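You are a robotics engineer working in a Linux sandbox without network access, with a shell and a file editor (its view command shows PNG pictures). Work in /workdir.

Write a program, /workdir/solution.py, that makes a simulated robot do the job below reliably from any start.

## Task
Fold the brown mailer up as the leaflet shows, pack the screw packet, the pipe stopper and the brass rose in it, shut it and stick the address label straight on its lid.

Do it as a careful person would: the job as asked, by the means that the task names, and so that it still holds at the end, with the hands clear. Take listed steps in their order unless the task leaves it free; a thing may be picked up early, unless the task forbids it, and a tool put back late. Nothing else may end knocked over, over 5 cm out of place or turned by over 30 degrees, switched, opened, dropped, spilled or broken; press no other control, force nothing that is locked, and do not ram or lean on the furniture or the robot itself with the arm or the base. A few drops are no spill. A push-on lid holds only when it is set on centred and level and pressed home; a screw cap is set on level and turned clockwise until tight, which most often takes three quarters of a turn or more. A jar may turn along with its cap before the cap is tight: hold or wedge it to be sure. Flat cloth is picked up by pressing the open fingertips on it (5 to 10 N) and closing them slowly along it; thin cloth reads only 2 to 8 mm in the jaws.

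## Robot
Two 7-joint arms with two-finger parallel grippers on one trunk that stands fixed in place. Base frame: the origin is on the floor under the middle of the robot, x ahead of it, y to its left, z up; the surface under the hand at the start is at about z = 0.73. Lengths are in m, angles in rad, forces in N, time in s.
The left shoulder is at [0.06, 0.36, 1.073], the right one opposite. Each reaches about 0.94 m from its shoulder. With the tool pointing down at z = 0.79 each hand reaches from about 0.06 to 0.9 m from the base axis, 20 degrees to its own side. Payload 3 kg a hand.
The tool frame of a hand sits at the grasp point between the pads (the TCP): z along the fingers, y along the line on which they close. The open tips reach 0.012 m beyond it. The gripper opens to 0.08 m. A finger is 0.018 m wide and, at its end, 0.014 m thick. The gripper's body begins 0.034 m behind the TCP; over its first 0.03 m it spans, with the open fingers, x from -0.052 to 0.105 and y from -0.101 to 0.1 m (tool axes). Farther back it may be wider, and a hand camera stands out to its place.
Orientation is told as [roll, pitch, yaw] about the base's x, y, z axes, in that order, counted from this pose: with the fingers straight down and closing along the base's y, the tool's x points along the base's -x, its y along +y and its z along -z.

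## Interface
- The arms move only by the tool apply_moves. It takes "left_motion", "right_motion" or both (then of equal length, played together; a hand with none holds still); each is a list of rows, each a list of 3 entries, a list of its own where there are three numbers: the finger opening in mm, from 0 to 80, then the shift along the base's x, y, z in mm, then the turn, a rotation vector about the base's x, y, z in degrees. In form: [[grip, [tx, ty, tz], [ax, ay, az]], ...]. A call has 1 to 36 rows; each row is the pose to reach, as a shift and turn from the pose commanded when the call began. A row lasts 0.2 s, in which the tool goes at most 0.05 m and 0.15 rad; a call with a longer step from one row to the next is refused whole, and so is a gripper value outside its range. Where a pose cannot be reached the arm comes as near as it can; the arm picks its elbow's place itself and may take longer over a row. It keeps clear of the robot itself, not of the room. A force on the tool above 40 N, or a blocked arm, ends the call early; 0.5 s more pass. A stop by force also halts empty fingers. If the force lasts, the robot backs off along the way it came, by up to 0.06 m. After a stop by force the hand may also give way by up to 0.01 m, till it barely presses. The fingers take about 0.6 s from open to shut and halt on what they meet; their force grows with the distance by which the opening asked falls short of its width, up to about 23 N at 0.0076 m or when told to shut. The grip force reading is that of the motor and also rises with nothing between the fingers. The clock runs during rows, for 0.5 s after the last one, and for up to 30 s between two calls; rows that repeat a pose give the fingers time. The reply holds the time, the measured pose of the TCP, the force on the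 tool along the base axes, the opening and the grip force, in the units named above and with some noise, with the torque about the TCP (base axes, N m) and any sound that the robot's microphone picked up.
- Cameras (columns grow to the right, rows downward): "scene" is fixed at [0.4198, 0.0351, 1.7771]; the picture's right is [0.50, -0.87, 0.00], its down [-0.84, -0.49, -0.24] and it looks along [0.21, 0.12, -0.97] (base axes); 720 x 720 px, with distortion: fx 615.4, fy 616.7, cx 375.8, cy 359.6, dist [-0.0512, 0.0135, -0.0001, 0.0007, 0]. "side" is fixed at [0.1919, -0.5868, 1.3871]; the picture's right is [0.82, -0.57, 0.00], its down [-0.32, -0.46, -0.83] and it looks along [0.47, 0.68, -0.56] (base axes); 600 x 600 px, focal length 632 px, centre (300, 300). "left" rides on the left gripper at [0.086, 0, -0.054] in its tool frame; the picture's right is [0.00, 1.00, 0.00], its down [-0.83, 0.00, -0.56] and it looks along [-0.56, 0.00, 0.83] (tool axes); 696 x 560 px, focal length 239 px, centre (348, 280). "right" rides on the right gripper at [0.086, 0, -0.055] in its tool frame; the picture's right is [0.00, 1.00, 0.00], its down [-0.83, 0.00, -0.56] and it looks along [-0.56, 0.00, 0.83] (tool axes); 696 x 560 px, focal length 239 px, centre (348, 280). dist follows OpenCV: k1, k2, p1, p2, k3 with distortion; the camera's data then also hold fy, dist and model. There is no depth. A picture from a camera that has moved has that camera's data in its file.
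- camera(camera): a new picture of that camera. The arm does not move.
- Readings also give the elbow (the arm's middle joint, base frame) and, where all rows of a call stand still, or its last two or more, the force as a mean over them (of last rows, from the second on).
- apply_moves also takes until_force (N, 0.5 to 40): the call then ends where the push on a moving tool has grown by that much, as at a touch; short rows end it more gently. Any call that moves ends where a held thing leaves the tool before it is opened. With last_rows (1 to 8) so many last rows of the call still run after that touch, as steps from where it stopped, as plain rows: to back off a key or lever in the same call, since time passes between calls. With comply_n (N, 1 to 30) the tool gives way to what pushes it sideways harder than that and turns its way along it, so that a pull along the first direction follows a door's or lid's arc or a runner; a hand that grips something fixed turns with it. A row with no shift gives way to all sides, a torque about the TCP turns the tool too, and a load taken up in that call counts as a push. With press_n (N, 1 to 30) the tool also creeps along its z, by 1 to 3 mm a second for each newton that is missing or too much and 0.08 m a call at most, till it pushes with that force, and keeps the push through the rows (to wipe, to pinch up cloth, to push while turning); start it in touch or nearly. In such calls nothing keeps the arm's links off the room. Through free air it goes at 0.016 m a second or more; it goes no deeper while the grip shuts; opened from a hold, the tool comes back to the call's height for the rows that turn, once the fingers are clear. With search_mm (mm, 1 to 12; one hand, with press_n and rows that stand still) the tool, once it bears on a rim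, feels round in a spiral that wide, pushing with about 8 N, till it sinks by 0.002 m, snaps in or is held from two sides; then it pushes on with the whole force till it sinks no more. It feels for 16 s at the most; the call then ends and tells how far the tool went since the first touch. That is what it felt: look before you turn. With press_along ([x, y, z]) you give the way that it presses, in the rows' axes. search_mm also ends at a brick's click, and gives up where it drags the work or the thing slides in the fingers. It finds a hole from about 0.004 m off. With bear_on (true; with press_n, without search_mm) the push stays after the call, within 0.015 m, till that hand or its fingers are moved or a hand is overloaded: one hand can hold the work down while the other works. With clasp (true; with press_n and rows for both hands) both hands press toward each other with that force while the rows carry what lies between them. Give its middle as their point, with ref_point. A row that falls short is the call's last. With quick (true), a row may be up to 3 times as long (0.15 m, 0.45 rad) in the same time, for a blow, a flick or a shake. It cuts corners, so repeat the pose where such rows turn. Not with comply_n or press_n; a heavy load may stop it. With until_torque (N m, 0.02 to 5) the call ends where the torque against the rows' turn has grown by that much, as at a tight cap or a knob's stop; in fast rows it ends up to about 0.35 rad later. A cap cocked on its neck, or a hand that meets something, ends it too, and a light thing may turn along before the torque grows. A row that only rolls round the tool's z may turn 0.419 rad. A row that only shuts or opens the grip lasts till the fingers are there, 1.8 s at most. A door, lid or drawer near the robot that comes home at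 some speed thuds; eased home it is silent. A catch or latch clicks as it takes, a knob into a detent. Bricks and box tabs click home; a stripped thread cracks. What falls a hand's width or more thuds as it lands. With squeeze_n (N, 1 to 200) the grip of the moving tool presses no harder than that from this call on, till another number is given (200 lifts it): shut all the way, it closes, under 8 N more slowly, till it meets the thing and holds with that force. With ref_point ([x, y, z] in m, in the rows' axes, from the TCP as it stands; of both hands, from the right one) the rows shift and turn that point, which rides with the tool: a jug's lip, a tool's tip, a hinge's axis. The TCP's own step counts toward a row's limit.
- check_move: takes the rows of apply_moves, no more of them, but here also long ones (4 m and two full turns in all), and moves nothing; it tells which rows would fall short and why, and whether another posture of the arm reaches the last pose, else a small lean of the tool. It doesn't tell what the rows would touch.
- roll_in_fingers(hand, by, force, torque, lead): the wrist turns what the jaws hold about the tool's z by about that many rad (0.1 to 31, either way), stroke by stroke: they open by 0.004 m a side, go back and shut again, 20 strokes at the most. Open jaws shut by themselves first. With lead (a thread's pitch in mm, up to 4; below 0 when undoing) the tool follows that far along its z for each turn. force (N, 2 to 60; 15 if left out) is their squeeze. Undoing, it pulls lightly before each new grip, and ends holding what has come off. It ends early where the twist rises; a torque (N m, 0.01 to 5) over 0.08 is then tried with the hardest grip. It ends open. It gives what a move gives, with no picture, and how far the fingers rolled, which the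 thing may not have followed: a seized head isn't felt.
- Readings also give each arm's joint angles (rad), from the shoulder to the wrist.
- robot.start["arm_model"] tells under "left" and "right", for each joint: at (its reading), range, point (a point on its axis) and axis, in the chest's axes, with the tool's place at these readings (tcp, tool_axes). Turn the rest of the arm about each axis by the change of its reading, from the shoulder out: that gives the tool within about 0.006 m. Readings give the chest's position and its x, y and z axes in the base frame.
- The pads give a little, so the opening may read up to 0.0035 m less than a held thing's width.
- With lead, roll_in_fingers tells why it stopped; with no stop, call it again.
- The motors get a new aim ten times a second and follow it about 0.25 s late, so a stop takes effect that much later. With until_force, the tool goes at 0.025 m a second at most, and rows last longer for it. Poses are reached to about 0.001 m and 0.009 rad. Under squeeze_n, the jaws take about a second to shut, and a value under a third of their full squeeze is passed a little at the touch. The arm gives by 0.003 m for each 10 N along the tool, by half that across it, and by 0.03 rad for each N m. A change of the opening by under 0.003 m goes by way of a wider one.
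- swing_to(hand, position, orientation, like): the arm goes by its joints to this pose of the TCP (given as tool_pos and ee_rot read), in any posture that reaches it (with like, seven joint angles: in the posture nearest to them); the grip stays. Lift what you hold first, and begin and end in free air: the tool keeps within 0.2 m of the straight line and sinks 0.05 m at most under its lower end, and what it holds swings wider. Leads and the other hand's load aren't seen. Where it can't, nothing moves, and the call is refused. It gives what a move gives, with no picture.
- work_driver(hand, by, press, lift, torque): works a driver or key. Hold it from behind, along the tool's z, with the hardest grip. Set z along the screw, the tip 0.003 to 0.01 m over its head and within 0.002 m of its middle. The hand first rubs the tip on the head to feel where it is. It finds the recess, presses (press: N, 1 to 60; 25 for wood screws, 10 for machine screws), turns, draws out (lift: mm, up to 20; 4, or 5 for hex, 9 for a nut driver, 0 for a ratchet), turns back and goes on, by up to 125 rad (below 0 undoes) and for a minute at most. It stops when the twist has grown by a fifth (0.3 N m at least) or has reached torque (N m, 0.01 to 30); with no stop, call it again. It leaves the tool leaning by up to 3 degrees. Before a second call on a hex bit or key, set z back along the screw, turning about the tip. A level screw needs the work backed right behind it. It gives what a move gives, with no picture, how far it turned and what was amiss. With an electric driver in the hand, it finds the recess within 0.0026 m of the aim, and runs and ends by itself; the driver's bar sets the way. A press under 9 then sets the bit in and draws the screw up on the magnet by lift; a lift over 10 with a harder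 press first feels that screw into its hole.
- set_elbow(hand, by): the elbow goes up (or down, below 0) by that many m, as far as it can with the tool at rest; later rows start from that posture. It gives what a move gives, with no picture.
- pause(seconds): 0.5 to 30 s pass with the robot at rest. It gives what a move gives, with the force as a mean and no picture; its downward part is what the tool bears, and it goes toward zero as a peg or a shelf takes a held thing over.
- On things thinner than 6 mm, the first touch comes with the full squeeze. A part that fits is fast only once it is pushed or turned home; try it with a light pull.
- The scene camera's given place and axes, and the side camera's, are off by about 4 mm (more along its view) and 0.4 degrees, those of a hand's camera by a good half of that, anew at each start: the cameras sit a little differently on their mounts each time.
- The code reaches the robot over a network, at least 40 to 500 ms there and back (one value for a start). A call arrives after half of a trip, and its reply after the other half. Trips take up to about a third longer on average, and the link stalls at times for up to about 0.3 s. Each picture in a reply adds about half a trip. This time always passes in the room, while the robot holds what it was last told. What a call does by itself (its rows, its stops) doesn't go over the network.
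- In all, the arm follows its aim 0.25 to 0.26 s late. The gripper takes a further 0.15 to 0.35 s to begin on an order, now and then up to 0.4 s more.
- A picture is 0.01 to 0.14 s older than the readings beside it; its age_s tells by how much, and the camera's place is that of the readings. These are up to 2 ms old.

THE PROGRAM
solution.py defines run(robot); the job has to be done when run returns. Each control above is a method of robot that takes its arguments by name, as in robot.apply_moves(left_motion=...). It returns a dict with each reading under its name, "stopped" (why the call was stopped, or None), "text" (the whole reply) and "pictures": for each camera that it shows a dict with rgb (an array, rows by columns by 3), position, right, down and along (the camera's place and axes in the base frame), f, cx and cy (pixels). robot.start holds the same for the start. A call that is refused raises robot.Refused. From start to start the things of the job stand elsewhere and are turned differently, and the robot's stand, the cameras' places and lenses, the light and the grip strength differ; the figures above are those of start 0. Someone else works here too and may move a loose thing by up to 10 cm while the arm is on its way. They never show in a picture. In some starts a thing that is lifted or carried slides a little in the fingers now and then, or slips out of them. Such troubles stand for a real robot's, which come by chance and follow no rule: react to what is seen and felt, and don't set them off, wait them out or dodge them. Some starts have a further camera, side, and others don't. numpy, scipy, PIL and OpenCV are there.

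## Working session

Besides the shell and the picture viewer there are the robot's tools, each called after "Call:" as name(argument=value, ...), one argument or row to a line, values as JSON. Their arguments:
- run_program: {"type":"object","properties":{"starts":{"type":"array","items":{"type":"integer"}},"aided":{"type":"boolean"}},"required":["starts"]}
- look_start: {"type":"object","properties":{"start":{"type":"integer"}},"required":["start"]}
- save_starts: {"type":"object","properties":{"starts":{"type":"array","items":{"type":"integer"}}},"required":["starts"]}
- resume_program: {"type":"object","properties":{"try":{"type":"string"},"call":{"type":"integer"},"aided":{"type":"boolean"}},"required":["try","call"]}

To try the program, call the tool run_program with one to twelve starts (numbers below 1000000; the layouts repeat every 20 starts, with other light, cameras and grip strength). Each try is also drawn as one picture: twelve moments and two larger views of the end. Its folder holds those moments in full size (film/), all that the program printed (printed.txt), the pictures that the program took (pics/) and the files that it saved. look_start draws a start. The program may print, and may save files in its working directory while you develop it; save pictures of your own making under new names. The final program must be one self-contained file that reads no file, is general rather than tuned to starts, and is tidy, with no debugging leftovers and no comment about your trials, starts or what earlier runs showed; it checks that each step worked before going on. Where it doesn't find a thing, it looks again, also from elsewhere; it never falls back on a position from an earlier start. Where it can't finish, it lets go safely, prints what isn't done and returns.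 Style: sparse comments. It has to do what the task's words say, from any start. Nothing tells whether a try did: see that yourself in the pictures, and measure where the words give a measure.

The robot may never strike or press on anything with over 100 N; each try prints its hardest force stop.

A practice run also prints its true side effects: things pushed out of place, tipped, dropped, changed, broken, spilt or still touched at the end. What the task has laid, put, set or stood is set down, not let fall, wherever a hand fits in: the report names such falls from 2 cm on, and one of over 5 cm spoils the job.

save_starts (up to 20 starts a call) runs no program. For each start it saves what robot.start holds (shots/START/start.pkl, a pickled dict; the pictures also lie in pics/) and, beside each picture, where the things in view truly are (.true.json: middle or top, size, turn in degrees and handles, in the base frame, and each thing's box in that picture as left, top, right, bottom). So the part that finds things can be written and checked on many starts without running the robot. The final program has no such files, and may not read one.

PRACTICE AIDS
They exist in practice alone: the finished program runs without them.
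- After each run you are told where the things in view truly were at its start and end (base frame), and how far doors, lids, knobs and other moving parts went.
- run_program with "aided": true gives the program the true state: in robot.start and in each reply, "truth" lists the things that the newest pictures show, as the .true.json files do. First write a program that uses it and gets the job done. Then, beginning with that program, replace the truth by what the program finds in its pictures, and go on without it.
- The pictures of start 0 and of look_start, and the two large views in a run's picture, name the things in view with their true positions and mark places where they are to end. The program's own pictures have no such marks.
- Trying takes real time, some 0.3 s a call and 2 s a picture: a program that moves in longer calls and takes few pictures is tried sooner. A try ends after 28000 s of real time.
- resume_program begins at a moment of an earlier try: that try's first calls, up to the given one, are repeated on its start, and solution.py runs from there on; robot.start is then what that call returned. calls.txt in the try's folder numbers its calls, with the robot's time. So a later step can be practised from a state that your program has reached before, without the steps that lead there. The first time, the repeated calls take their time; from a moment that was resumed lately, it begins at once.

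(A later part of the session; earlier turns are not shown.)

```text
truly, at the end (base frame, m): brown mailer middle [0.51, -0.029, 0.743], turned -90.0 degrees; brown mailer inside top [0.514, -0.029, 0.745], turned -90.0 degrees; pipe stopper middle [0.495, -0.003, 0.753], turned 81.0 degrees; brass rose middle [0.498, -0.057, 0.753], turned 62.0 degrees; address label middle [0.509, -0.051, 0.802], turned -91.0 degrees; brown mailer right wall top middle [0.51, -0.115, 0.803], turned to 90.1 degrees (shut 90.0, open 0.0); brown mailer left wall top middle [0.51, 0.056, 0.803], turned to 88.8 degrees (shut 90.0, open 0.0); brown mailer right outer wall middle [0.51, -0.118, 0.773], turned to 89.5 degrees (shut 90.0, open 0.0); brown mailer right back ear middle [0.539, -0.115, 0.771], turned to 89.4 degrees (shut 90.0, open 0.0); brown mailer right lid wing middle [0.512, -0.107, 0.779], turned to 89.0 degrees (shut 90.0, open 0.0); brown mailer right inner wall middle [0.51, -0.111, 0.774], turned to 89.2 degrees (shut 90.0, open 0.0); brown mailer left outer wall middle [0.51, 0.059, 0.773], turned to 89.5 degrees (shut 90.0, open 0.0); brown mailer left back ear middle [0.539, 0.056, 0.771], turned to 89.4 degrees (shut 90.0, open 0.0); brown mailer right front ear middle [0.478, -0.115, 0.774], turned to 89.4 degrees (shut 90.0, open 0.0); brown mailer left lid wing middle [0.512, 0.047, 0.779], turned to 91.4 degrees (shut 90.0, open 0.0); brown mailer left inner wall middle [0.51, 0.052, 0.774], turned to 90.5 degrees (shut 90.0, open 0.0)
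truly, parts that move: brown mailer right wall top turns from 90 (shut) to 0 (open) degrees: -0 at the start, -0.9 to 103.1 on the way, 90.1 at the end; brown mailer right outer wall turns from 90 (shut) to 0 (open) degrees: 0 at the start, -0.5 to 90.4 on the way, 89.5 at the end; brown mailer right inner wall turns from 90 (shut) to 0 (open) degrees: -0 at the start, -0 to 110.3 on the way, 89.2 at the end; brown mailer right back ear turns from 90 (shut) to 0 (open) degrees: 0 at the start, -24.3 to 147.4 on the way, 89.4 at the end; brown mailer right front ear turns from 90 (shut) to 0 (open) degrees: -0 at the start, -25.7 to 155.6 on the way, 89.4 at the end; brown mailer left inner wall turns from 90 (shut) to 0 (open) degrees: -0 at the start, -14 to 113.3 on the way, 90.5 at the end; brown mailer left wall top turns from 90 (shut) to 0 (open) degrees: -0 at the start, -0.8 to 98.3 on the way, 88.8 at the end; brown mailer right lid wing turns from 90 (shut) to 0 (open) degrees: 0 at the start, 0 to 167.5 on the way, 89 at the end
trying again: stopped in row 1 (left hand): the held thing left the tool; the commanded pose is now the measured one
trying again: stopped in row 7 (left hand): the held thing left the tool; the commanded pose is now the measured one
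trying again: stopped in row 25 (left hand): the held thing left the tool; the commanded pose is now the measured one
done

start 166: the program ran to its end; ended at 833 s after 362 calls; force stops 0; side effects: none; picture: runs/092_start166/film.png
truly, at the start (base frame, m): brown mailer middle [0.488, 0.06, 0.743], turned -90.0 degrees; screw packet middle [0.6, 0.247, 0.75], turned 53.0 degrees; brown mailer inside top [0.492, 0.06, 0.745], turned -90.0 degrees; pipe stopper middle [0.542, 0.409, 0.75], turned -90.0 degrees; brass rose middle [0.61, 0.332, 0.75], turned 151.0 degrees; address label middle [0.543, -0.24, 0.817], turned -90.0 degrees; brown mailer right outer wall middle [0.488, -0.058, 0.743], turned to 0.0 degrees (shut 90.0, open 0.0); brown mailer right wall top middle [0.488, -0.091, 0.743], turned to -0.0 degrees (shut 90.0, open 0.0); brown mailer right inner wall middle [0.488, -0.123, 0.743], turned to -0.0 degrees (shut 90.0, open 0.0); brown mailer right front ear middle [0.408, -0.047, 0.743], turned to -0.0 degrees (shut 90.0, open 0.0); brown mailer right back ear middle [0.568, -0.047, 0.743], turned to 0.0 degrees (shut 90.0, open 0.0); brown mailer front wall middle [0.407, 0.06, 0.743], turned to 0.0 degrees (shut 90.0, open 0.0); brown mailer back wall middle [0.569, 0.06, 0.743], turned to -0.0 degrees (shut 90.0, open 0.0); teal job board middle [0.563, 0.06, 0.736], turned -90.0 degrees; brown mailer right lid wing middle [0.649, -0.038, 0.743], turned to 0.0 degrees (shut 90.0, open 0.0); label feeder middle [0.604, -0.24, 0.779], turned -90.0 degrees
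truly, at the end (base frame, m): brown mailer middle [0.474, 0.075, 0.743], turned -88.0 degrees; screw packet middle [0.503, 0.076, 0.753], turned 95.0 degrees; brown mailer inside top [0.478, 0.075, 0.745], turned -88.0 degrees; pipe stopper middle [0.46, 0.102, 0.753], turned -39.0 degrees; brass rose middle [0.464, 0.045, 0.753], turned -147.0 degrees; address label middle [0.47, 0.054, 0.802], turned -89.0 degrees; brown mailer right wall top middle [0.477, -0.01, 0.803], turned to 89.0 degrees (shut 90.0, open 0.0); brown mailer left wall top middle [0.471, 0.16, 0.803], turned to 86.9 degrees (shut 90.0, open 0.0); brown mailer right outer wall middle [0.478, -0.014, 0.773], turned to 89.5 degrees (shut 90.0, open 0.0); brown mailer right back ear middle [0.506, -0.009, 0.771], turned to 89.4 degrees (shut 90.0, open 0.0); brown mailer right lid wing middle [0.478, -0.002, 0.779], turned to 89.1 degrees (shut 90.0, open 0.0); brown mailer left outer wall middle [0.471, 0.163, 0.773], turned to 89.5 degrees (shut 90.0, open 0.0); brown mailer right inner wall middle [0.477, -0.006, 0.774], turned to 90.3 degrees (shut 90.0, open 0.0); brown mailer left back ear middle [0.499, 0.161, 0.771], turned to 89.4 degrees (shut 90.0, open 0.0); brown mailer left lid wing middle [0.472, 0.152, 0.779], turned to 89.0 degrees (shut 90.0, open 0.0); brown mailer left inner wall middle [0.471, 0.156, 0.774], turned to 92.4 degrees (shut 90.0, open 0.0)
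truly, parts that move: brown mailer right outer wall turns from 90 (shut) to 0 (open) degrees: 0 at the start, -1.7 to 90.4 on the way, 89.5 at the end; brown mailer right wall top turns from 90 (shut) to 0 (open) degrees: -0 at the start, -0.9 to 103.2 on the way, 89 at the end; brown mailer right inner wall turns from 90 (shut) to 0 (open) degrees: -0 at the start, -0 to 110.7 on the way, 90.3 at the end; brown mailer right front ear turns from 90 (shut) to 0 (open) degrees: -0 at the start, -23.4 to 158.5 on the way, 89.4 at the end; brown mailer right back ear turns from 90 (shut) to 0 (open) degrees: 0 at the start, -24.5 to 149.4 on the way, 89.4 at the end; brown mailer front wall turns from 90 (shut) to 0 (open) degrees: 0 at the start, 0 to 146.6 on the way, 83.5 at the end; brown mailer back wall turns from 90 (shut) to 0 (open) degrees: -0 at the start, -0.1 to 146.7 on the way, 91 at the end; brown mailer right lid wing turns from 90 (shut) to 0 (open) degrees: 0 at the start, 0 to 169.5 on the way, 89.1 at the end
trying again: stopped in row 6 (left hand): the held thing left the tool; the commanded pose is now the measured one
done

start 167: the program ran to its end; ended at 823 s after 336 calls; force stops 0; side effects: none; picture: runs/092_start167/film.png
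truly, at the start (base frame, m): brown mailer middle [0.488, -0.04, 0.743], turned -90.0 degrees; screw packet middle [0.705, 0.31, 0.75], turned 72.0 degrees; brown mailer inside top [0.492, -0.04, 0.745], turned -90.0 degrees; pipe stopper middle [0.501, 0.304, 0.75], turned 102.0 degrees; brass rose middle [0.595, 0.252, 0.75], turned -63.0 degrees; address label middle [0.543, -0.34, 0.817], turned -90.0 degrees; label feeder middle [0.604, -0.34, 0.779], turned -90.0 degrees; brown mailer right back ear middle [0.568, -0.147, 0.743], turned to 0.0 degrees (shut 90.0, open 0.0); brown mailer right lid wing middle [0.649, -0.138, 0.743], turned to 0.0 degrees (shut 90.0, open 0.0); brown mailer right inner wall middle [0.488, -0.223, 0.743], turned to -0.0 degrees (shut 90.0, open 0.0); brown mailer right wall top middle [0.488, -0.191, 0.743], turned to -0.0 degrees (shut 90.0, open 0.0); brown mailer right outer wall middle [0.488, -0.158, 0.743], turned to 0.0 degrees (shut 90.0, open 0.0); brown mailer back wall middle [0.569, -0.04, 0.743], turned to -0.0 degrees (shut 90.0, open 0.0); brown mailer lid middle [0.648, -0.04, 0.743], turned to -0.0 degrees (shut 90.0, open 0.0); teal job board middle [0.563, -0.04, 0.736], turned -90.0 degrees; brown mailer right front ear middle [0.408, -0.147, 0.743], turned to -0.0 degrees (shut 90.0, open 0.0)
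truly, at the end (base frame, m): brown mailer middle [0.514, -0.031, 0.743], turned -93.0 degrees; screw packet middle [0.543, -0.031, 0.753], turned 94.0 degrees; brown mailer inside top [0.518, -0.031, 0.745], turned -93.0 degrees; pipe stopper middle [0.502, -0.003, 0.753], turned 148.0 degrees; address label middle [0.509, -0.053, 0.802], turned -94.0 degrees; brown mailer right wall top middle [0.51, -0.116, 0.803], turned to 88.7 degrees (shut 90.0, open 0.0); brown mailer left wall top middle [0.518, 0.054, 0.803], turned to 88.1 degrees (shut 90.0, open 0.0); brown mailer right outer wall middle [0.51, -0.119, 0.773], turned to 89.5 degrees (shut 90.0, open 0.0); brown mailer right back ear middle [0.538, -0.117, 0.771], turned to 89.4 degrees (shut 90.0, open 0.0); brown mailer right lid wing middle [0.512, -0.107, 0.779], turned to 91.1 degrees (shut 90.0, open 0.0); brown mailer right inner wall middle [0.51, -0.112, 0.774], turned to 90.6 degrees (shut 90.0, open 0.0); brown mailer left outer wall middle [0.518, 0.058, 0.773], turned to 89.5 degrees (shut 90.0, open 0.0); brown mailer right front ear middle [0.478, -0.114, 0.774], turned to 89.4 degrees (shut 90.0, open 0.0); brown mailer left back ear middle [0.546, 0.053, 0.771], turned to 89.4 degrees (shut 90.0, open 0.0); brown mailer left lid wing middle [0.519, 0.046, 0.779], turned to 90.8 degrees (shut 90.0, open 0.0); brown mailer left inner wall middle [0.518, 0.051, 0.774], turned to 91.2 degrees (shut 90.0, open 0.0)
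truly, parts that move: brown mailer right back ear turns from 90 (shut) to 0 (open) degrees: 0 at the start, -27.8 to 152.1 on the way, 89.4 at the end; brown mailer right lid wing turns from 90 (shut) to 0 (open) degrees: 0 at the start, 0 to 168.6 on the way, 91.1 at the end; brown mailer right inner wall turns from 90 (shut) to 0 (open) degrees: -0 at the start, -0.3 to 109.7 on the way, 90.6 at the end; brown mailer right wall top turns from 90 (shut) to 0 (open) degrees: -0 at the start, -1 to 110.4 on the way, 88.7 at the end; brown mailer right outer wall turns from 90 (shut) to 0 (open) degrees: 0 at the start, -0.6 to 90.4 on the way, 89.5 at the end; brown mailer back wall turns from 90 (shut) to 0 (open) degrees: -0 at the start, -0.1 to 148.2 on the way, 91 at the end; brown mailer lid turns from 90 (shut) to 0 (open) degrees: -0 at the start, -0 to 91.6 on the way, 91.6 at the end; brown mailer right front ear turns from 90 (shut) to 0 (open) degrees: -0 at the start, -27.5 to 157.8 on the way, 89.4 at the end
done

start 168: the program ran to its end; ended at 856 s after 328 calls; force stops 0; side effects: none; picture: runs/092_start168/film.png
truly, at the start (base frame, m): brown mailer middle [0.438, -0.04, 0.743], turned -90.0 degrees; screw packet middle [0.523, 0.224, 0.75], turned -109.0 degrees; brown mailer inside top [0.442, -0.04, 0.745], turned -90.0 degrees; pipe stopper middle [0.415, 0.3, 0.75], turned -7.0 degrees; brass rose middle [0.649, 0.3, 0.75], turned -109.0 degrees; address label middle [0.493, -0.34, 0.817], turned -90.0 degrees; label feeder middle [0.554, -0.34, 0.779], turned -90.0 degrees; brown mailer right lid wing middle [0.599, -0.138, 0.743], turned to 0.0 degrees (shut 90.0, open 0.0); brown mailer right back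 ear middle [0.518, -0.147, 0.743], turned to 0.0 degrees (shut 90.0, open 0.0); brown mailer left inner wall middle [0.438, 0.143, 0.743], turned to -0.0 degrees (shut 90.0, open 0.0); brown mailer right inner wall middle [0.438, -0.223, 0.743], turned to -0.0 degrees (shut 90.0, open 0.0); brown mailer right wall top middle [0.438, -0.191, 0.743], turned to -0.0 degrees (shut 90.0, open 0.0); brown mailer left wall top middle [0.438, 0.111, 0.743], turned to -0.0 degrees (shut 90.0, open 0.0); brown mailer right outer wall middle [0.438, -0.158, 0.743], turned to 0.0 degrees (shut 90.0, open 0.0); brown mailer left outer wall middle [0.438, 0.078, 0.743], turned to 0.0 degrees (shut 90.0, open 0.0); brown mailer lid middle [0.598, -0.04, 0.743], turned to -0.0 degrees (shut 90.0, open 0.0)
truly, at the end (base frame, m): brown mailer middle [0.461, -0.028, 0.743], turned -88.0 degrees; screw packet middle [0.49, -0.027, 0.753], turned -87.0 degrees; brown mailer inside top [0.465, -0.028, 0.745], turned -88.0 degrees; pipe stopper middle [0.447, -0.004, 0.753], turned 44.0 degrees; brass rose middle [0.447, -0.052, 0.753], turned -60.0 degrees; address label middle [0.459, -0.049, 0.802], turned -87.0 degrees; brown mailer right wall top middle [0.463, -0.113, 0.803], turned to 87.5 degrees (shut 90.0, open 0.0); brown mailer left wall top middle [0.459, 0.057, 0.803], turned to 88.2 degrees (shut 90.0, open 0.0); brown mailer right outer wall middle [0.463, -0.116, 0.773], turned to 89.5 degrees (shut 90.0, open 0.0); brown mailer right back ear middle [0.492, -0.112, 0.771], turned to 89.5 degrees (shut 90.0, open 0.0); brown mailer right inner wall middle [0.463, -0.109, 0.774], turned to 91.8 degrees (shut 90.0, open 0.0); brown mailer right lid wing middle [0.464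, -0.104, 0.779], turned to 92.3 degrees (shut 90.0, open 0.0); brown mailer left outer wall middle [0.458, 0.061, 0.773], turned to 89.5 degrees (shut 90.0, open 0.0); brown mailer left back ear middle [0.487, 0.058, 0.771], turned to 89.5 degrees (shut 90.0, open 0.0); brown mailer left lid wing middle [0.46, 0.049, 0.779], turned to 89.4 degrees (shut 90.0, open 0.0); brown mailer right front ear middle [0.431, -0.114, 0.774], turned to 89.4 degrees (shut 90.0, open 0.0)
truly, parts that move: brown mailer right lid wing turns from 90 (shut) to 0 (open) degrees: 0 at the start, 0 to 169.6 on the way, 92.3 at the end; brown mailer right back ear turns from 90 (shut) to 0 (open) degrees: 0 at the start, -24.2 to 147.9 on the way, 89.5 at the end; brown mailer left inner wall turns from 90 (shut) to 0 (open) degrees: -0 at the start, -11.5 to 114.5 on the way, 91.1 at the end; brown mailer right inner wall turns from 90 (shut) to 0 (open) degrees: -0 at the start, -1.6 to 111.9 on the way, 91.8 at the end; brown mailer right wall top turns from 90 (shut) to 0 (open) degrees: -0 at the start, -0.9 to 112.2 on the way, 87.5 at the end; brown mailer left wall top turns from 90 (shut) to 0 (open) degrees: -0 at the start, -0.8 to 101.9 on the way, 88.2 at the end; brown mailer right outer wall turns from 90 (shut) to 0 (open) degrees: 0 at the start, -1.9 to 90.4 on the way, 89.5 at the end; brown mailer left outer wall turns from 90 (shut) to 0 (open) degrees: 0 at the start, -0.5 to 90.4 on the way, 89.5 at the end
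done

start 169: the program ran to its end; ended at 854 s after 344 calls; force stops 0; side effects: none; picture: runs/092_start169/film.png
truly, at the start (base frame, m): brown mailer middle [0.538, -0.04, 0.743], turned -90.0 degrees; screw packet middle [0.719, 0.276, 0.75], turned -99.0 degrees; brown mailer inside top [0.542, -0.04, 0.745], turned -90.0 degrees; pipe stopper middle [0.598, 0.325, 0.75], turned -112.0 degrees; brass rose middle [0.5, 0.285, 0.75], turned 38.0 degrees; address label middle [0.593, -0.34, 0.817], turned -90.0 degrees; label feeder middle [0.654, -0.34, 0.779], turned -90.0 degrees; brown mailer right back ear middle [0.618, -0.147, 0.743], turned to 0.0 degrees (shut 90.0, open 0.0); brown mailer right inner wall middle [0.538, -0.223, 0.743], turned to -0.0 degrees (shut 90.0, open 0.0); brown mailer right wall top middle [0.538, -0.191, 0.743], turned to -0.0 degrees (shut 90.0, open 0.0); brown mailer right lid wing middle [0.699, -0.138, 0.743], turned to 0.0 degrees (shut 90.0, open 0.0); brown mailer right outer wall middle [0.538, -0.158, 0.743], turned to 0.0 degrees (shut 90.0, open 0.0); brown mailer left inner wall middle [0.538, 0.143, 0.743], turned to -0.0 degrees (shut 90.0, open 0.0); brown mailer right front ear middle [0.458, -0.147, 0.743], turned to -0.0 degrees (shut 90.0, open 0.0); brown mailer back wall middle [0.619, -0.04, 0.743], turned to -0.0 degrees (shut 90.0, open 0.0); teal job board middle [0.613, -0.04, 0.736], turned -90.0 degrees
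truly, at the end (base frame, m): brown mailer middle [0.524, -0.027, 0.743], turned -89.0 degrees; screw packet middle [0.555, -0.026, 0.753], turned 90.0 degrees; brown mailer inside top [0.528, -0.027, 0.745], turned -89.0 degrees; pipe stopper middle [0.513, -0.001, 0.753], turned -62.0 degrees; brass rose middle [0.512, -0.052, 0.753], turned 88.0 degrees; address label middle [0.521, -0.046, 0.802], turned -92.0 degrees; brown mailer right wall top middle [0.526, -0.112, 0.803], turned to 89.0 degrees (shut 90.0, open 0.0); brown mailer left wall top middle [0.522, 0.058, 0.803], turned to 86.2 degrees (shut 90.0, open 0.0); brown mailer right outer wall middle [0.526, -0.116, 0.773], turned to 89.5 degrees (shut 90.0, open 0.0); brown mailer right back ear middle [0.555, -0.112, 0.771], turned to 89.4 degrees (shut 90.0, open 0.0); brown mailer right lid wing middle [0.528, -0.104, 0.779], turned to 91.0 degrees (shut 90.0, open 0.0); brown mailer right inner wall middle [0.526, -0.109, 0.774], turned to 90.3 degrees (shut 90.0, open 0.0); brown mailer left outer wall middle [0.522, 0.061, 0.773], turned to 89.5 degrees (shut 90.0, open 0.0); brown mailer right front ear middle [0.494, -0.113, 0.774], turned to 89.4 degrees (shut 90.0, open 0.0); brown mailer left back ear middle [0.551, 0.059, 0.771], turned to 89.4 degrees (shut 90.0, open 0.0); brown mailer left lid wing middle [0.524, 0.05, 0.779], turned to 90.7 degrees (shut 90.0, open 0.0)
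truly, parts that move: brown mailer right back ear turns from 90 (shut) to 0 (open) degrees: 0 at the start, -18.8 to 149.1 on the way, 89.4 at the end; brown mailer right inner wall turns from 90 (shut) to 0 (open) degrees: -0 at the start, -1.3 to 109.6 on the way, 90.3 at the end; brown mailer right wall top turns from 90 (shut) to 0 (open) degrees: -0 at the start, -0.8 to 111.1 on the way, 89 at the end; brown mailer right lid wing turns from 90 (shut) to 0 (open) degrees: 0 at the start, 0 to 172 on the way, 91 at the end; brown mailer right outer wall turns from 90 (shut) to 0 (open) degrees: 0 at the start, -1.6 to 90.4 on the way, 89.5 at the end; brown mailer left inner wall turns from 90 (shut) to 0 (open) degrees: -0 at the start, -1.5 to 129.3 on the way, 93 at the end; brown mailer right front ear turns from 90 (shut) to 0 (open) degrees: -0 at the start, -25.9 to 156.1 on the way, 89.4 at the end; brown mailer back wall turns from 90 (shut) to 0 (open) degrees: -0 at the start, -0.1 to 144.6 on the way, 90.9 at the end
done

start 170: the program ran to its end; ended at 888 s after 341 calls; force stops 0; side effects: none; picture: runs/092_start170/film.png
truly, at the start (base frame, m): brown mailer middle [0.488, 0.01, 0.743], turned -90.0 degrees; screw packet middle [0.753, 0.315, 0.75], turned -5.0 degrees; brown mailer inside top [0.492, 0.01, 0.745], turned -90.0 degrees; pipe stopper middle [0.421, 0.323, 0.75], turned -71.0 degrees; brass rose middle [0.544, 0.34, 0.75], turned 174.0 degrees; address label middle [0.543, -0.29, 0.817], turned -90.0 degrees; brown mailer left inner wall middle [0.488, 0.193, 0.743], turned to -0.0 degrees (shut 90.0, open 0.0); brown mailer left wall top middle [0.488, 0.161, 0.743], turned to -0.0 degrees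 (shut 90.0, open 0.0); brown mailer left outer wall middle [0.488, 0.128, 0.743], turned to 0.0 degrees (shut 90.0, open 0.0); brown mailer left front ear middle [0.408, 0.118, 0.743], turned to -0.0 degrees (shut 90.0, open 0.0); label feeder middle [0.604, -0.29, 0.779], turned -90.0 degrees; brown mailer left back ear middle [0.568, 0.118, 0.743], turned to 0.0 degrees (shut 90.0, open 0.0); brown mailer right back ear middle [0.568, -0.097, 0.743], turned to 0.0 degrees (shut 90.0, open 0.0); brown mailer right lid wing middle [0.649, -0.088, 0.743], turned to 0.0 degrees (shut 90.0, open 0.0); brown mailer right inner wall middle [0.488, -0.173, 0.743], turned to -0.0 degrees (shut 90.0, open 0.0); brown mailer right wall top middle [0.488, -0.141, 0.743], turned to -0.0 degrees (shut 90.0, open 0.0)
truly, at the end (base frame, m): brown mailer middle [0.51, 0.024, 0.743], turned -86.0 degrees; screw packet middle [0.537, 0.027, 0.753], turned 94.0 degrees; brown mailer inside top [0.514, 0.025, 0.745], turned -86.0 degrees; pipe stopper middle [0.494, 0.05, 0.753], turned -14.0 degrees; brass rose middle [0.499, -0.005, 0.753], turned -133.0 degrees; address label middle [0.51, 0.003, 0.802], turned -87.0 degrees; brown mailer right wall top middle [0.516, -0.061, 0.803], turned to 89.4 degrees (shut 90.0, open 0.0); brown mailer left wall top middle [0.505, 0.109, 0.803], turned to 86.5 degrees (shut 90.0, open 0.0); brown mailer right outer wall middle [0.516, -0.064, 0.773], turned to 89.5 degrees (shut 90.0, open 0.0); brown mailer right back ear middle [0.544, -0.059, 0.771], turned to 89.4 degrees (shut 90.0, open 0.0); brown mailer right lid wing middle [0.517, -0.053, 0.779], turned to 89.5 degrees (shut 90.0, open 0.0); brown mailer left outer wall middle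 [0.504, 0.113, 0.773], turned to 89.5 degrees (shut 90.0, open 0.0); brown mailer right inner wall middle [0.516, -0.057, 0.774], turned to 89.9 degrees (shut 90.0, open 0.0); brown mailer left back ear middle [0.533, 0.111, 0.771], turned to 89.5 degrees (shut 90.0, open 0.0); brown mailer left inner wall middle [0.505, 0.106, 0.774], turned to 92.7 degrees (shut 90.0, open 0.0); brown mailer left lid wing middle [0.507, 0.1, 0.779], turned to 93.4 degrees (shut 90.0, open 0.0)
truly, parts that move: brown mailer left inner wall turns from 90 (shut) to 0 (open) degrees: -0 at the start, -3.3 to 128.2 on the way, 92.7 at the end; brown mailer left wall top turns from 90 (shut) to 0 (open) degrees: -0 at the start, -0.8 to 90 on the way, 86.5 at the end; brown mailer left outer wall turns from 90 (shut) to 0 (open) degrees: 0 at the start, -0.4 to 90.5 on the way, 89.5 at the end; brown mailer left front ear turns from 90 (shut) to 0 (open) degrees: -0 at the start, -25.3 to 155.1 on the way, 89.4 at the end; brown mailer left back ear turns from 90 (shut) to 0 (open) degrees: 0 at the start, -25.3 to 149.3 on the way, 89.5 at the end; brown mailer right back ear turns from 90 (shut) to 0 (open) degrees: 0 at the start, -25.3 to 149.7 on the way, 89.4 at the end; brown mailer right lid wing turns from 90 (shut) to 0 (open) degrees: 0 at the start, 0 to 169.9 on the way, 89.5 at the end; brown mailer right inner wall turns from 90 (shut) to 0 (open) degrees: -0 at the start, -0 to 111 on the way, 89.9 at the end
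trying again: stopped in row 10 (left hand): the held thing left the tool; the commanded pose is now the measured one
done

start 171: the program ran to its end; ended at 905 s after 411 calls; force stops 0; side effects: none; picture: runs/092_start171/film.png
truly, at the start (base frame, m): brown mailer middle [0.443, -0.021, 0.743], turned -82.0 degrees; screw packet middle [0.692, 0.189, 0.75], turned -159.0 degrees; brown mailer inside top [0.447, -0.02, 0.745], turned -82.0 degrees; pipe stopper middle [0.531, 0.294, 0.75], turned 165.0 degrees; brass rose middle [0.606, 0.294, 0.75], turned -167.0 degrees; address label middle [0.496, -0.386, 0.817], turned -90.0 degrees; brown mailer right back ear middle [0.536, -0.117, 0.743], turned to 0.0 degrees (shut 90.0, open 0.0); brown mailer right outer wall middle [0.458, -0.138, 0.743], turned to 0.0 degrees (shut 90.0, open 0.0); brown mailer right wall top middle [0.463, -0.17, 0.743], turned to -0.0 degrees (shut 90.0, open 0.0); teal job board middle [0.514, -0.086, 0.736], turned -90.0 degrees; brown mailer right lid wing middle [0.615, -0.097, 0.743], turned to 0.0 degrees (shut 90.0, open 0.0); brown mailer right inner wall middle [0.467, -0.202, 0.743], turned to -0.0 degrees (shut 90.0, open 0.0); brown mailer back wall middle [0.523, -0.01, 0.743], turned to -0.0 degrees (shut 90.0, open 0.0); brown mailer lid middle [0.602, 0.001, 0.743], turned to -0.0 degrees (shut 90.0, open 0.0); brown mailer right front ear middle [0.378, -0.138, 0.743], turned to -0.0 degrees (shut 90.0, open 0.0); brown mailer front wall middle [0.363, -0.031, 0.743], turned to 0.0 degrees (shut 90.0, open 0.0)
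truly, at the end (base frame, m): brown mailer middle [0.459, -0.074, 0.743], turned -90.0 degrees; brown mailer inside top [0.463, -0.074, 0.745], turned -90.0 degrees; pipe stopper middle [0.446, -0.048, 0.753], turned -145.0 degrees; brass rose middle [0.445, -0.101, 0.753], turned -138.0 degrees; address label middle [0.478, -0.39, 0.818], turned -89.0 degrees; brown mailer left wall top middle [0.459, 0.011, 0.803], turned to 89.1 degrees (shut 90.0, open 0.0); brown mailer right wall top middle [0.46, -0.16, 0.802], turned to 90.4 degrees (shut 90.0, open 0.0); brown mailer left outer wall middle [0.459, 0.014, 0.773], turned to 89.5 degrees (shut 90.0, open 0.0); brown mailer right outer wall middle [0.46, -0.163, 0.773], turned to 89.5 degrees (shut 90.0, open 0.0); brown mailer left back ear middle [0.487, 0.011, 0.771], turned to 89.5 degrees (shut 90.0, open 0.0); brown mailer left lid wing middle [0.46, 0.003, 0.779], turned to 89.2 degrees (shut 90.0, open 0.0); brown mailer left inner wall middle [0.459, 0.007, 0.774], turned to 90.2 degrees (shut 90.0, open 0.0); brown mailer right back ear middle [0.488, -0.159, 0.771], turned to 89.5 degrees (shut 90.0, open 0.0); brown mailer right lid wing middle [0.461, -0.152, 0.779], turned to 89.0 degrees (shut 90.0, open 0.0); brown mailer right inner wall middle [0.46, -0.156, 0.774], turned to 88.9 degrees (shut 90.0, open 0.0); brown mailer left front ear middle [0.427, 0.01, 0.774], turned to 89.4 degrees (shut 90.0, open 0.0)
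truly, parts that move: brown mailer right back ear turns from 90 (shut) to 0 (open) degrees: 0 at the start, -23.8 to 147.7 on the way, 89.5 at the end; brown mailer right outer wall turns from 90 (shut) to 0 (open) degrees: 0 at the start, -0.4 to 90.4 on the way, 89.5 at the end; brown mailer right wall top turns from 90 (shut) to 0 (open) degrees: -0 at the start, -1 to 98.9 on the way, 90.4 at the end; brown mailer right lid wing turns from 90 (shut) to 0 (open) degrees: 0 at the start, 0 to 169.4 on the way, 89 at the end; brown mailer right inner wall turns from 90 (shut) to 0 (open) degrees: -0 at the start, -0 to 108.7 on the way, 88.9 at the end; brown mailer back wall turns from 90 (shut) to 0 (open) degrees: -0 at the start, -0.1 to 146.5 on the way, 91.2 at the end; brown mailer lid turns from 90 (shut) to 0 (open) degrees: -0 at the start, -1.4 to 91.4 on the way, 91.4 at the end; brown mailer right front ear turns from 90 (shut) to 0 (open) degrees: -0 at the start, -26.6 to 156.2 on the way, 89.4 at the end
trying again: the label does not come off
trying again: the label does not come off
trying again: the label does not come off
trying again: the label does not come off
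stopped (it did not work); not done: stick on the label
```

View /workdir/runs/092_start171/film.png

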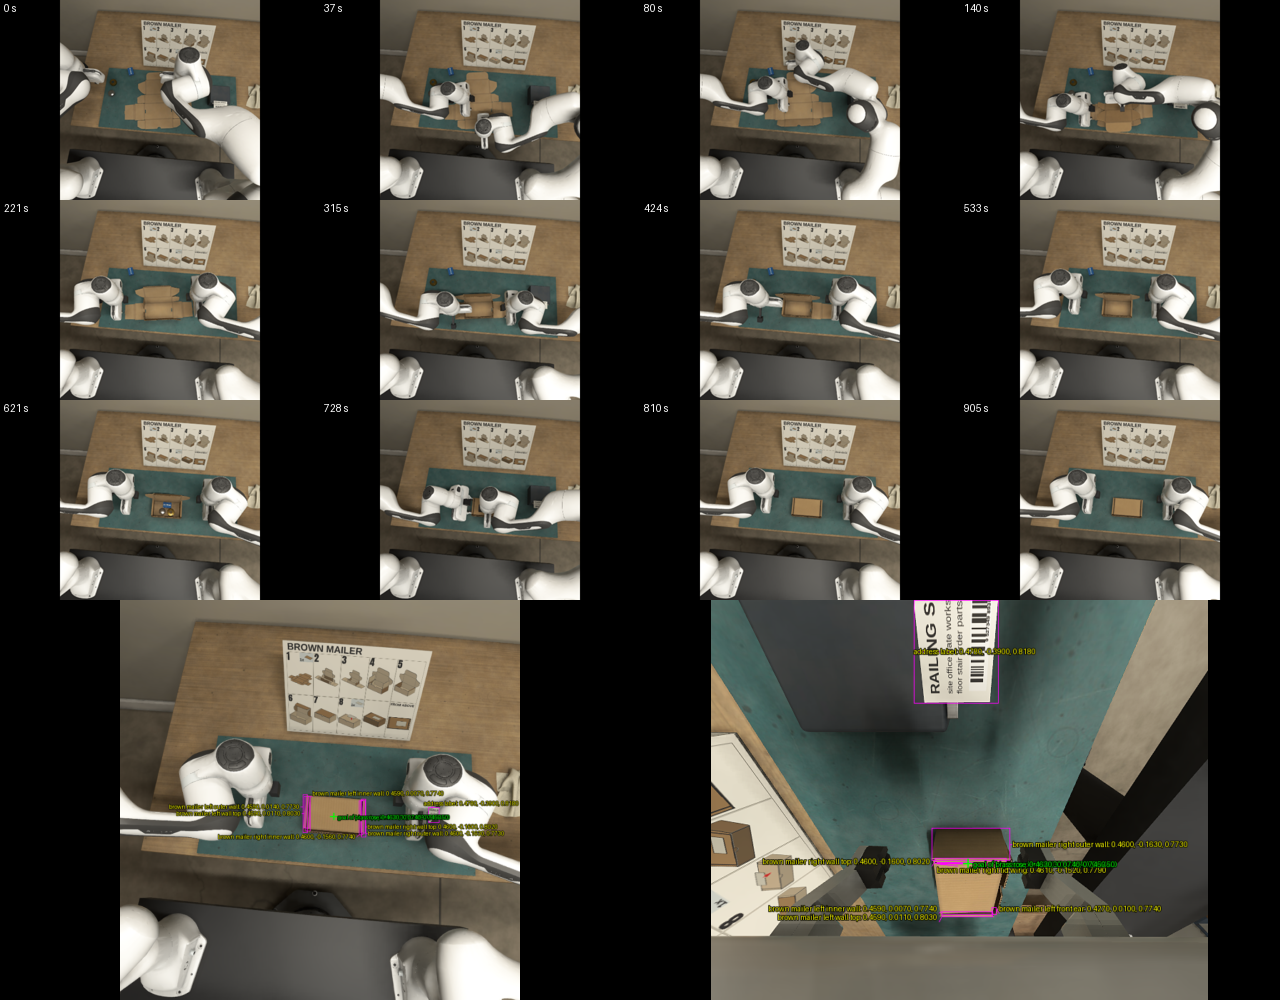

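```bash
cd /workdir; ls runs/092_start171 runs/092_start171/pics | tail -50; sed -n 315,345p runs/092_start171/calls.txt | cut -c1-400
```

```text
348_left.json
348_left.png
349_right.json
349_right.png
350_scene.json
350_scene.png
352_right.json
352_right.png
366_left.json
366_left.png
367_right.json
367_right.png
368_scene.json
368_scene.png
370_right.json
370_right.png
384_left.json
384_left.png
385_right.json
385_right.png
386_scene.json
386_scene.png
388_right.json
388_right.png
403_left.json
403_left.png
404_right.json
404_right.png
405_scene.json
405_scene.png
407_right.json
407_right.png
424_left.json
424_left.png
425_right.json
425_right.png
426_scene.json
426_scene.png
428_right.json
428_right.png
437_left.json
437_left.png
439_left.json
439_left.png
449_left.json
449_left.png
450_right.json
450_right.png
451_scene.json
451_scene.png
315 754.5 s apply_moves
316 755.3 s apply_moves
317 757.1 s apply_moves
318 757.8 s apply_moves
319 759.8 s apply_moves
320 761.4 s apply_moves
321 761.5 s camera
322 761.6 s camera
323 761.7 s camera
324 766.2 s apply_moves
325 766.2 s camera
326 767.6 s apply_moves
327 769.5 s apply_moves
328 770.9 s apply_moves
329 772.1 s apply_moves
330 774.1 s apply_moves
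331 774.9 s apply_moves
332 775.6 s apply_moves
333 776.8 s apply_moves
334 777.5 s apply_moves
335 779.3 s apply_moves
336 780.0 s apply_moves
337 782.0 s apply_moves
338 783.7 s apply_moves
339 783.7 s camera
340 783.9 s camera
341 784.0 s camera
342 789.6 s apply_moves
343 789.7 s camera
344 791.1 s apply_moves
345 793.0 s apply_moves
```

```bash
cd /workdir; cat dev/log.py; ls dev
```

```text
# ---- development logging
import pickle, builtins, sys as _sys
LOG = open("moves.txt", "w")
STEP, GOT, COUNT, ATTEMPTS = [""], {}, [0], 3
_ab = lambda n: "".join(w[0] for w in n.split())
def print(*a, **k):
    if "file" in k: return builtins.print(*a, **k, flush=True)
    builtins.print("  P", *a, file=LOG, flush=True)
    if not str(a[0]).startswith("trying"): builtins.print(" ".join(map(str, a))[:110])
def _wrap(owner, name):
    def deco(f):
        old = owner[name] if isinstance(owner, dict) else getattr(owner, name)
        new = lambda *a, **k: f(old, *a, **k)
        owner.__setitem__(name, new) if isinstance(owner, dict) else setattr(owner, name, new)
    return deco
@_wrap(Arms, "call")
def _(old, A, control, **k):
    r = old(A, control, **k)
    if control == "camera": GOT[k["camera"]] = r
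    if control == "swing_to": print("  swing", k["hand"], file=LOG)
    return r
def _truth(): return {t["name"]: t for r in GOT.values() for t in r.get("truth", [])}
def _dump(M, tag, turned, before, was):
    A, T, s = M.A, _truth(), ""
    pics = {c: {**p, "rgb": cv2.imencode(".png", p["rgb"])[1]} for r in GOT.values() for c, p in r["pictures"].items()}
    pickle.dump(dict(tag=tag, step=STEP[0], turned=turned, pics=pics, truth=T, before=before, after=dict(M.angle), was=was, error=M.error, board=getattr(M, "board", None),
                     hands={h: (*A.measured(h), A.width(h)) for h in HANDS}, locked=set(M.locked), packed=set(M.packed), sure={}), open(f"look{COUNT[0]:02d}.pkl", "wb"))
    for n in M.creases:
        t = T.get("brown mailer " + n, {}).get("now")
        if t is not None and "inner" in n: t = t + T["brown mailer " + n.replace("inner wall", "wall top")]["now"] if "brown mailer " + n.replace("inner wall", "wall top") in T else None
        bad = t is not None and abs(t - M.angle[n]) > 7 and t > 15 and tag == "look" and n != "tuck flap"
        if abs(M.angle[n] - before[n]) > 4.5 or n in turned or bad: s += f" {_ab(n)}{M.angle[n]:.0f}" + (f"!{t:.0f}" if bad else "")
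    m = T.get("brown mailer")
    if tag == "look":
        d = np.round(np.r_[A.O[:2] - was[:2], A.yaw - was[2]]).astype(int)
        if abs(d).max() > 3: s += f" d{d.tolist()}"
        if m and abs(A.O[:2] - np.array(m["centre"][:2]) * 1000).max() > 2.6: s += f" E{np.round(A.O[:2] - np.array(m['centre'][:2]) * 1000, 1).tolist()}"
        if M.misfit(M.angle) > 0.08: s += f" mis{M.misfit(M.angle):.2f}"
    print(f"  {tag}{COUNT[0]} {STEP[0]} t{A.last['clock']:.0f} c{A.clicks}" + s.replace(", ", ","), file=LOG)
    COUNT[0] += 1
@_wrap(Mailer, "shoot")
def _(old, M, *cams):
    GOT.clear(); old(M, *cams)
    if _sys._getframe(2).f_code.co_name != "look": _dump(M, "shoot", {}, M.angle, (*M.A.O[:2], M.A.yaw))
@_wrap(Mailer, "look")
def _(old, M, *hands, turned={}):
    before, was = dict(M.angle), (*M.A.O[:2], M.A.yaw)
    old(M, *hands, turned=turned); _dump(M, "look", turned, before, was)
@_wrap(Mailer, "find")
def _(old, M):
    GOT["start"] = M.A.robot.start; _dump(M, "start", {}, M.angle, (0, 0, 0)); old(M)
@_wrap(Mailer, "label")
def _(old, M, h, around, reach, tilt=0):
    r = old(M, h, around, reach, tilt); t = _truth().get("address label")
    if STEP[0].startswith(("stick", "seek")):
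        print("  label", r and (np.round(r[0][:2], 1).tolist(), float(r[1])), t and (np.round(M.A.F.T @ (np.array(t["centre"]) * 1000 - M.A.O) - around).astype(int).tolist(), round(t["yaw"] + 90 - M.A.yaw), t["tilt"]), file=LOG)
    return r
@_wrap(globals(), "attempt")
def _(old, A, M, act, turned):
    STEP[0] = act.__name__ if act.__name__ != "<lambda>" else " ".join(getattr(c.cell_contents, "__name__", c.cell_contents) for c in act.__closure__)
    print(STEP[0], file=LOG); old(A, M, act, turned)
@_wrap(Arms, "go")
def _(old, A, ways, *a, **k):
    f = _sys._getframe(2); where = f"{f.f_code.co_name}:{f.f_lineno}"
    if f.f_code.co_name == "bear_down": where = f"{f.f_back.f_code.co_name}:bear"
    try: old(A, ways, *a, **k)
    except Trouble as e:
        print("  !", where, str(e)[:200], [np.round(A.at(h)).astype(int).tolist() for h in ways], file=LOG); raise
    finally:
        s = f"{where} t{A.last['clock']:.0f} c{A.clicks}"
        for h in HANDS:
            s += f" |{h[0].upper() if h in ways else h[0]} {np.round(A.at(h), 1).tolist()} d{np.round(A.cmd(h) - A.at(h)).astype(int).tolist()} F{np.round(A.force(h)).astype(int).tolist()} w{A.width(h):.0f}"
            if h in ways: s += f" e{A.last[h + '_elbow'][2]:.2f} q" + ",".join(f"{x:.1f}" for x in A.last[h + "_joint angles"][3:])
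        extra = [l[:220] for l in A.last["text"].split("\n") if not l.startswith(("clock", "left_", "right_", "chest", "left joints", "right joints", "stops so far"))]
        print(s.replace(", ", ","), *extra, file=LOG)
        if where.startswith("shut:") and k.get("step") in (6, 15):
            T = {t["name"]: t for t in A.robot.camera(camera="left").get("truth", [])}
            print("  T", where, *[T.get("brown mailer " + n, {}).get("now") for n in ("lid", "tuck flap")], file=LOG)
a.png
arms.py
b.png
base.py
base_old.py
clear.py
dbg.py
e1.py
e2.py
e3.py
ed.py
exp074.py
fake.py
final_a.py
geo.py
hh.py
ik.py
lib2.py
lk.py
log.py
m0.png
m1.png
mk.sh
model.py
mont.py
old
old089
old091
ortho.py
p.sh
replay.py
s1.py
s2.py
shim.py
show.py
sight.py
steps.py
sum.sh
summ.py
swivel.py
t_board.py
t_fp.py
t_hov.py
t_lab.py
t_mis.py
t_shut.py
t_slot.py
t_thr.py
t_wall.py
thr.txt
track.py
x_dwell.py
x_grasp.py
x_label.py
x_pinch.py
x_pry.py
x_tab.py
```

```bash
cd /workdir; python3 -c "
from PIL import Image
ims=[Image.open('runs/092_start171/pics/%s.png'%n) for n in ('349_right','352_right','367_right','370_right','428_right','437_left')]
W=Image.new('RGB',(696*3,560*2))
for i,m in enumerate(ims): W.paste(m,(696*(i%3),560*(i//3)))
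W.resize((1566,840)).save('/tmp/a.png')"; grep -h "take_label" runs/09[01]_start*/moves.txt | awk '{print $1}' | sort | uniq -c; grep -h "take_label" runs/091_start151/moves.txt runs/090_start131/moves.txt | cut -c1-200
```

```text
     11 take_label:1171
     12 take_label:1174
     11 take_label:1178
     11 take_label:1179
     11 take_label:1180
     23 take_label:1181
     12 take_label:1182
     12 take_label:1183
     23 take_label:1184
     12 take_label:1187
take_label:1174 t847 c2 |l [20.8,200.6,148.6] d[1,1,1] F[0,0,0] w80 |R [-0.6,-322.4,95.4] d[-1,1,-1] F[0,0,0] w28 e1.19 q2.8,-2.7,0.6,-0.1
take_label:1181 t849 c2 |l [20.9,201.1,148.6] d[1,1,1] F[0,1,0] w80 |R [14.8,-322.0,75.6] d[0,-1,0] F[0,0,0] w28 e1.18 q2.7,-2.7,0.7,-0.1
take_label:1182 t851 c2 |l [20.9,200.9,148.6] d[1,1,1] F[0,0,0] w80 |R [13.5,-322.3,79.7] d[0,-1,0] F[0,0,1] w7 e1.18 q2.7,-2.7,0.7,-0.1
take_label:1183 t855 c2 |l [22.0,202.0,149.4] d[0,0,1] F[0,0,-1] w80 |R [13.6,-322.8,79.5] d[0,0,0] F[-1,0,0] w0 e1.18 q2.7,-2.7,0.7,-0.1
take_label:1184 t856 c2 |l [22.0,201.9,149.4] d[0,0,1] F[0,0,-1] w80 |R [12.6,-322.3,94.0] d[1,-1,-1] F[1,-1,0] w0 e1.19 q2.7,-2.6,0.6,-0.1
take_label:1187 t858 c2 |l [21.8,201.8,149.5] d[0,0,0] F[-1,0,0] w80 |R [18.4,-294.7,115.3] d[0,2,3] F[0,-1,0] w0 e1.20 q2.8,-2.5,0.7,-0.1
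take_label:1171 t781 c2 |l [19.8,202.2,149.6] d[0,0,0] F[0,1,0] w80 |R [-5.0,-323.5,95.6] d[1,0,-1] F[0,1,0] w28 e1.20 q2.8,-2.7,0.7,-0.0
take_label:1178 t782 c2 |l [19.8,202.5,149.7] d[0,-1,0] F[0,0,0] w80 |R [12.5,-323.9,76.1] d[0,-1,-1] F[-1,1,0] w28 e1.19 q2.7,-2.7,0.7,-0.0
take_label:1179 t784 c2 |l [19.9,202.4,149.6] d[0,-1,0] F[0,-1,0] w80 |R [10.8,-324.3,79.9] d[1,0,0] F[-1,0,0] w8 e1.19 q2.7,-2.7,0.7,-0.0
take_label:1180 t786 c2 |l [19.9,202.4,149.6] d[0,-1,0] F[1,1,-1] w80 |R [10.8,-324.3,80.0] d[1,0,-1] F[0,-1,0] w0 e1.19 q2.7,-2.7,0.7,-0.0
take_label:1181 t787 c2 |l [19.9,202.3,149.7] d[0,-1,0] F[0,0,-1] w80 |R [10.6,-324.5,93.6] d[1,0,0] F[1,-1,1] w0 e1.20 q2.7,-2.6,0.7,-0.0
take_label:1184 t788 c2 |l [19.9,202.3,149.6] d[0,-1,0] F[-1,-1,0] w80 |R [15.3,-294.9,118.4] d[1,0,0] F[0,0,0] w0 e1.22 q2.8,-2.5,0.7,-0.0
```

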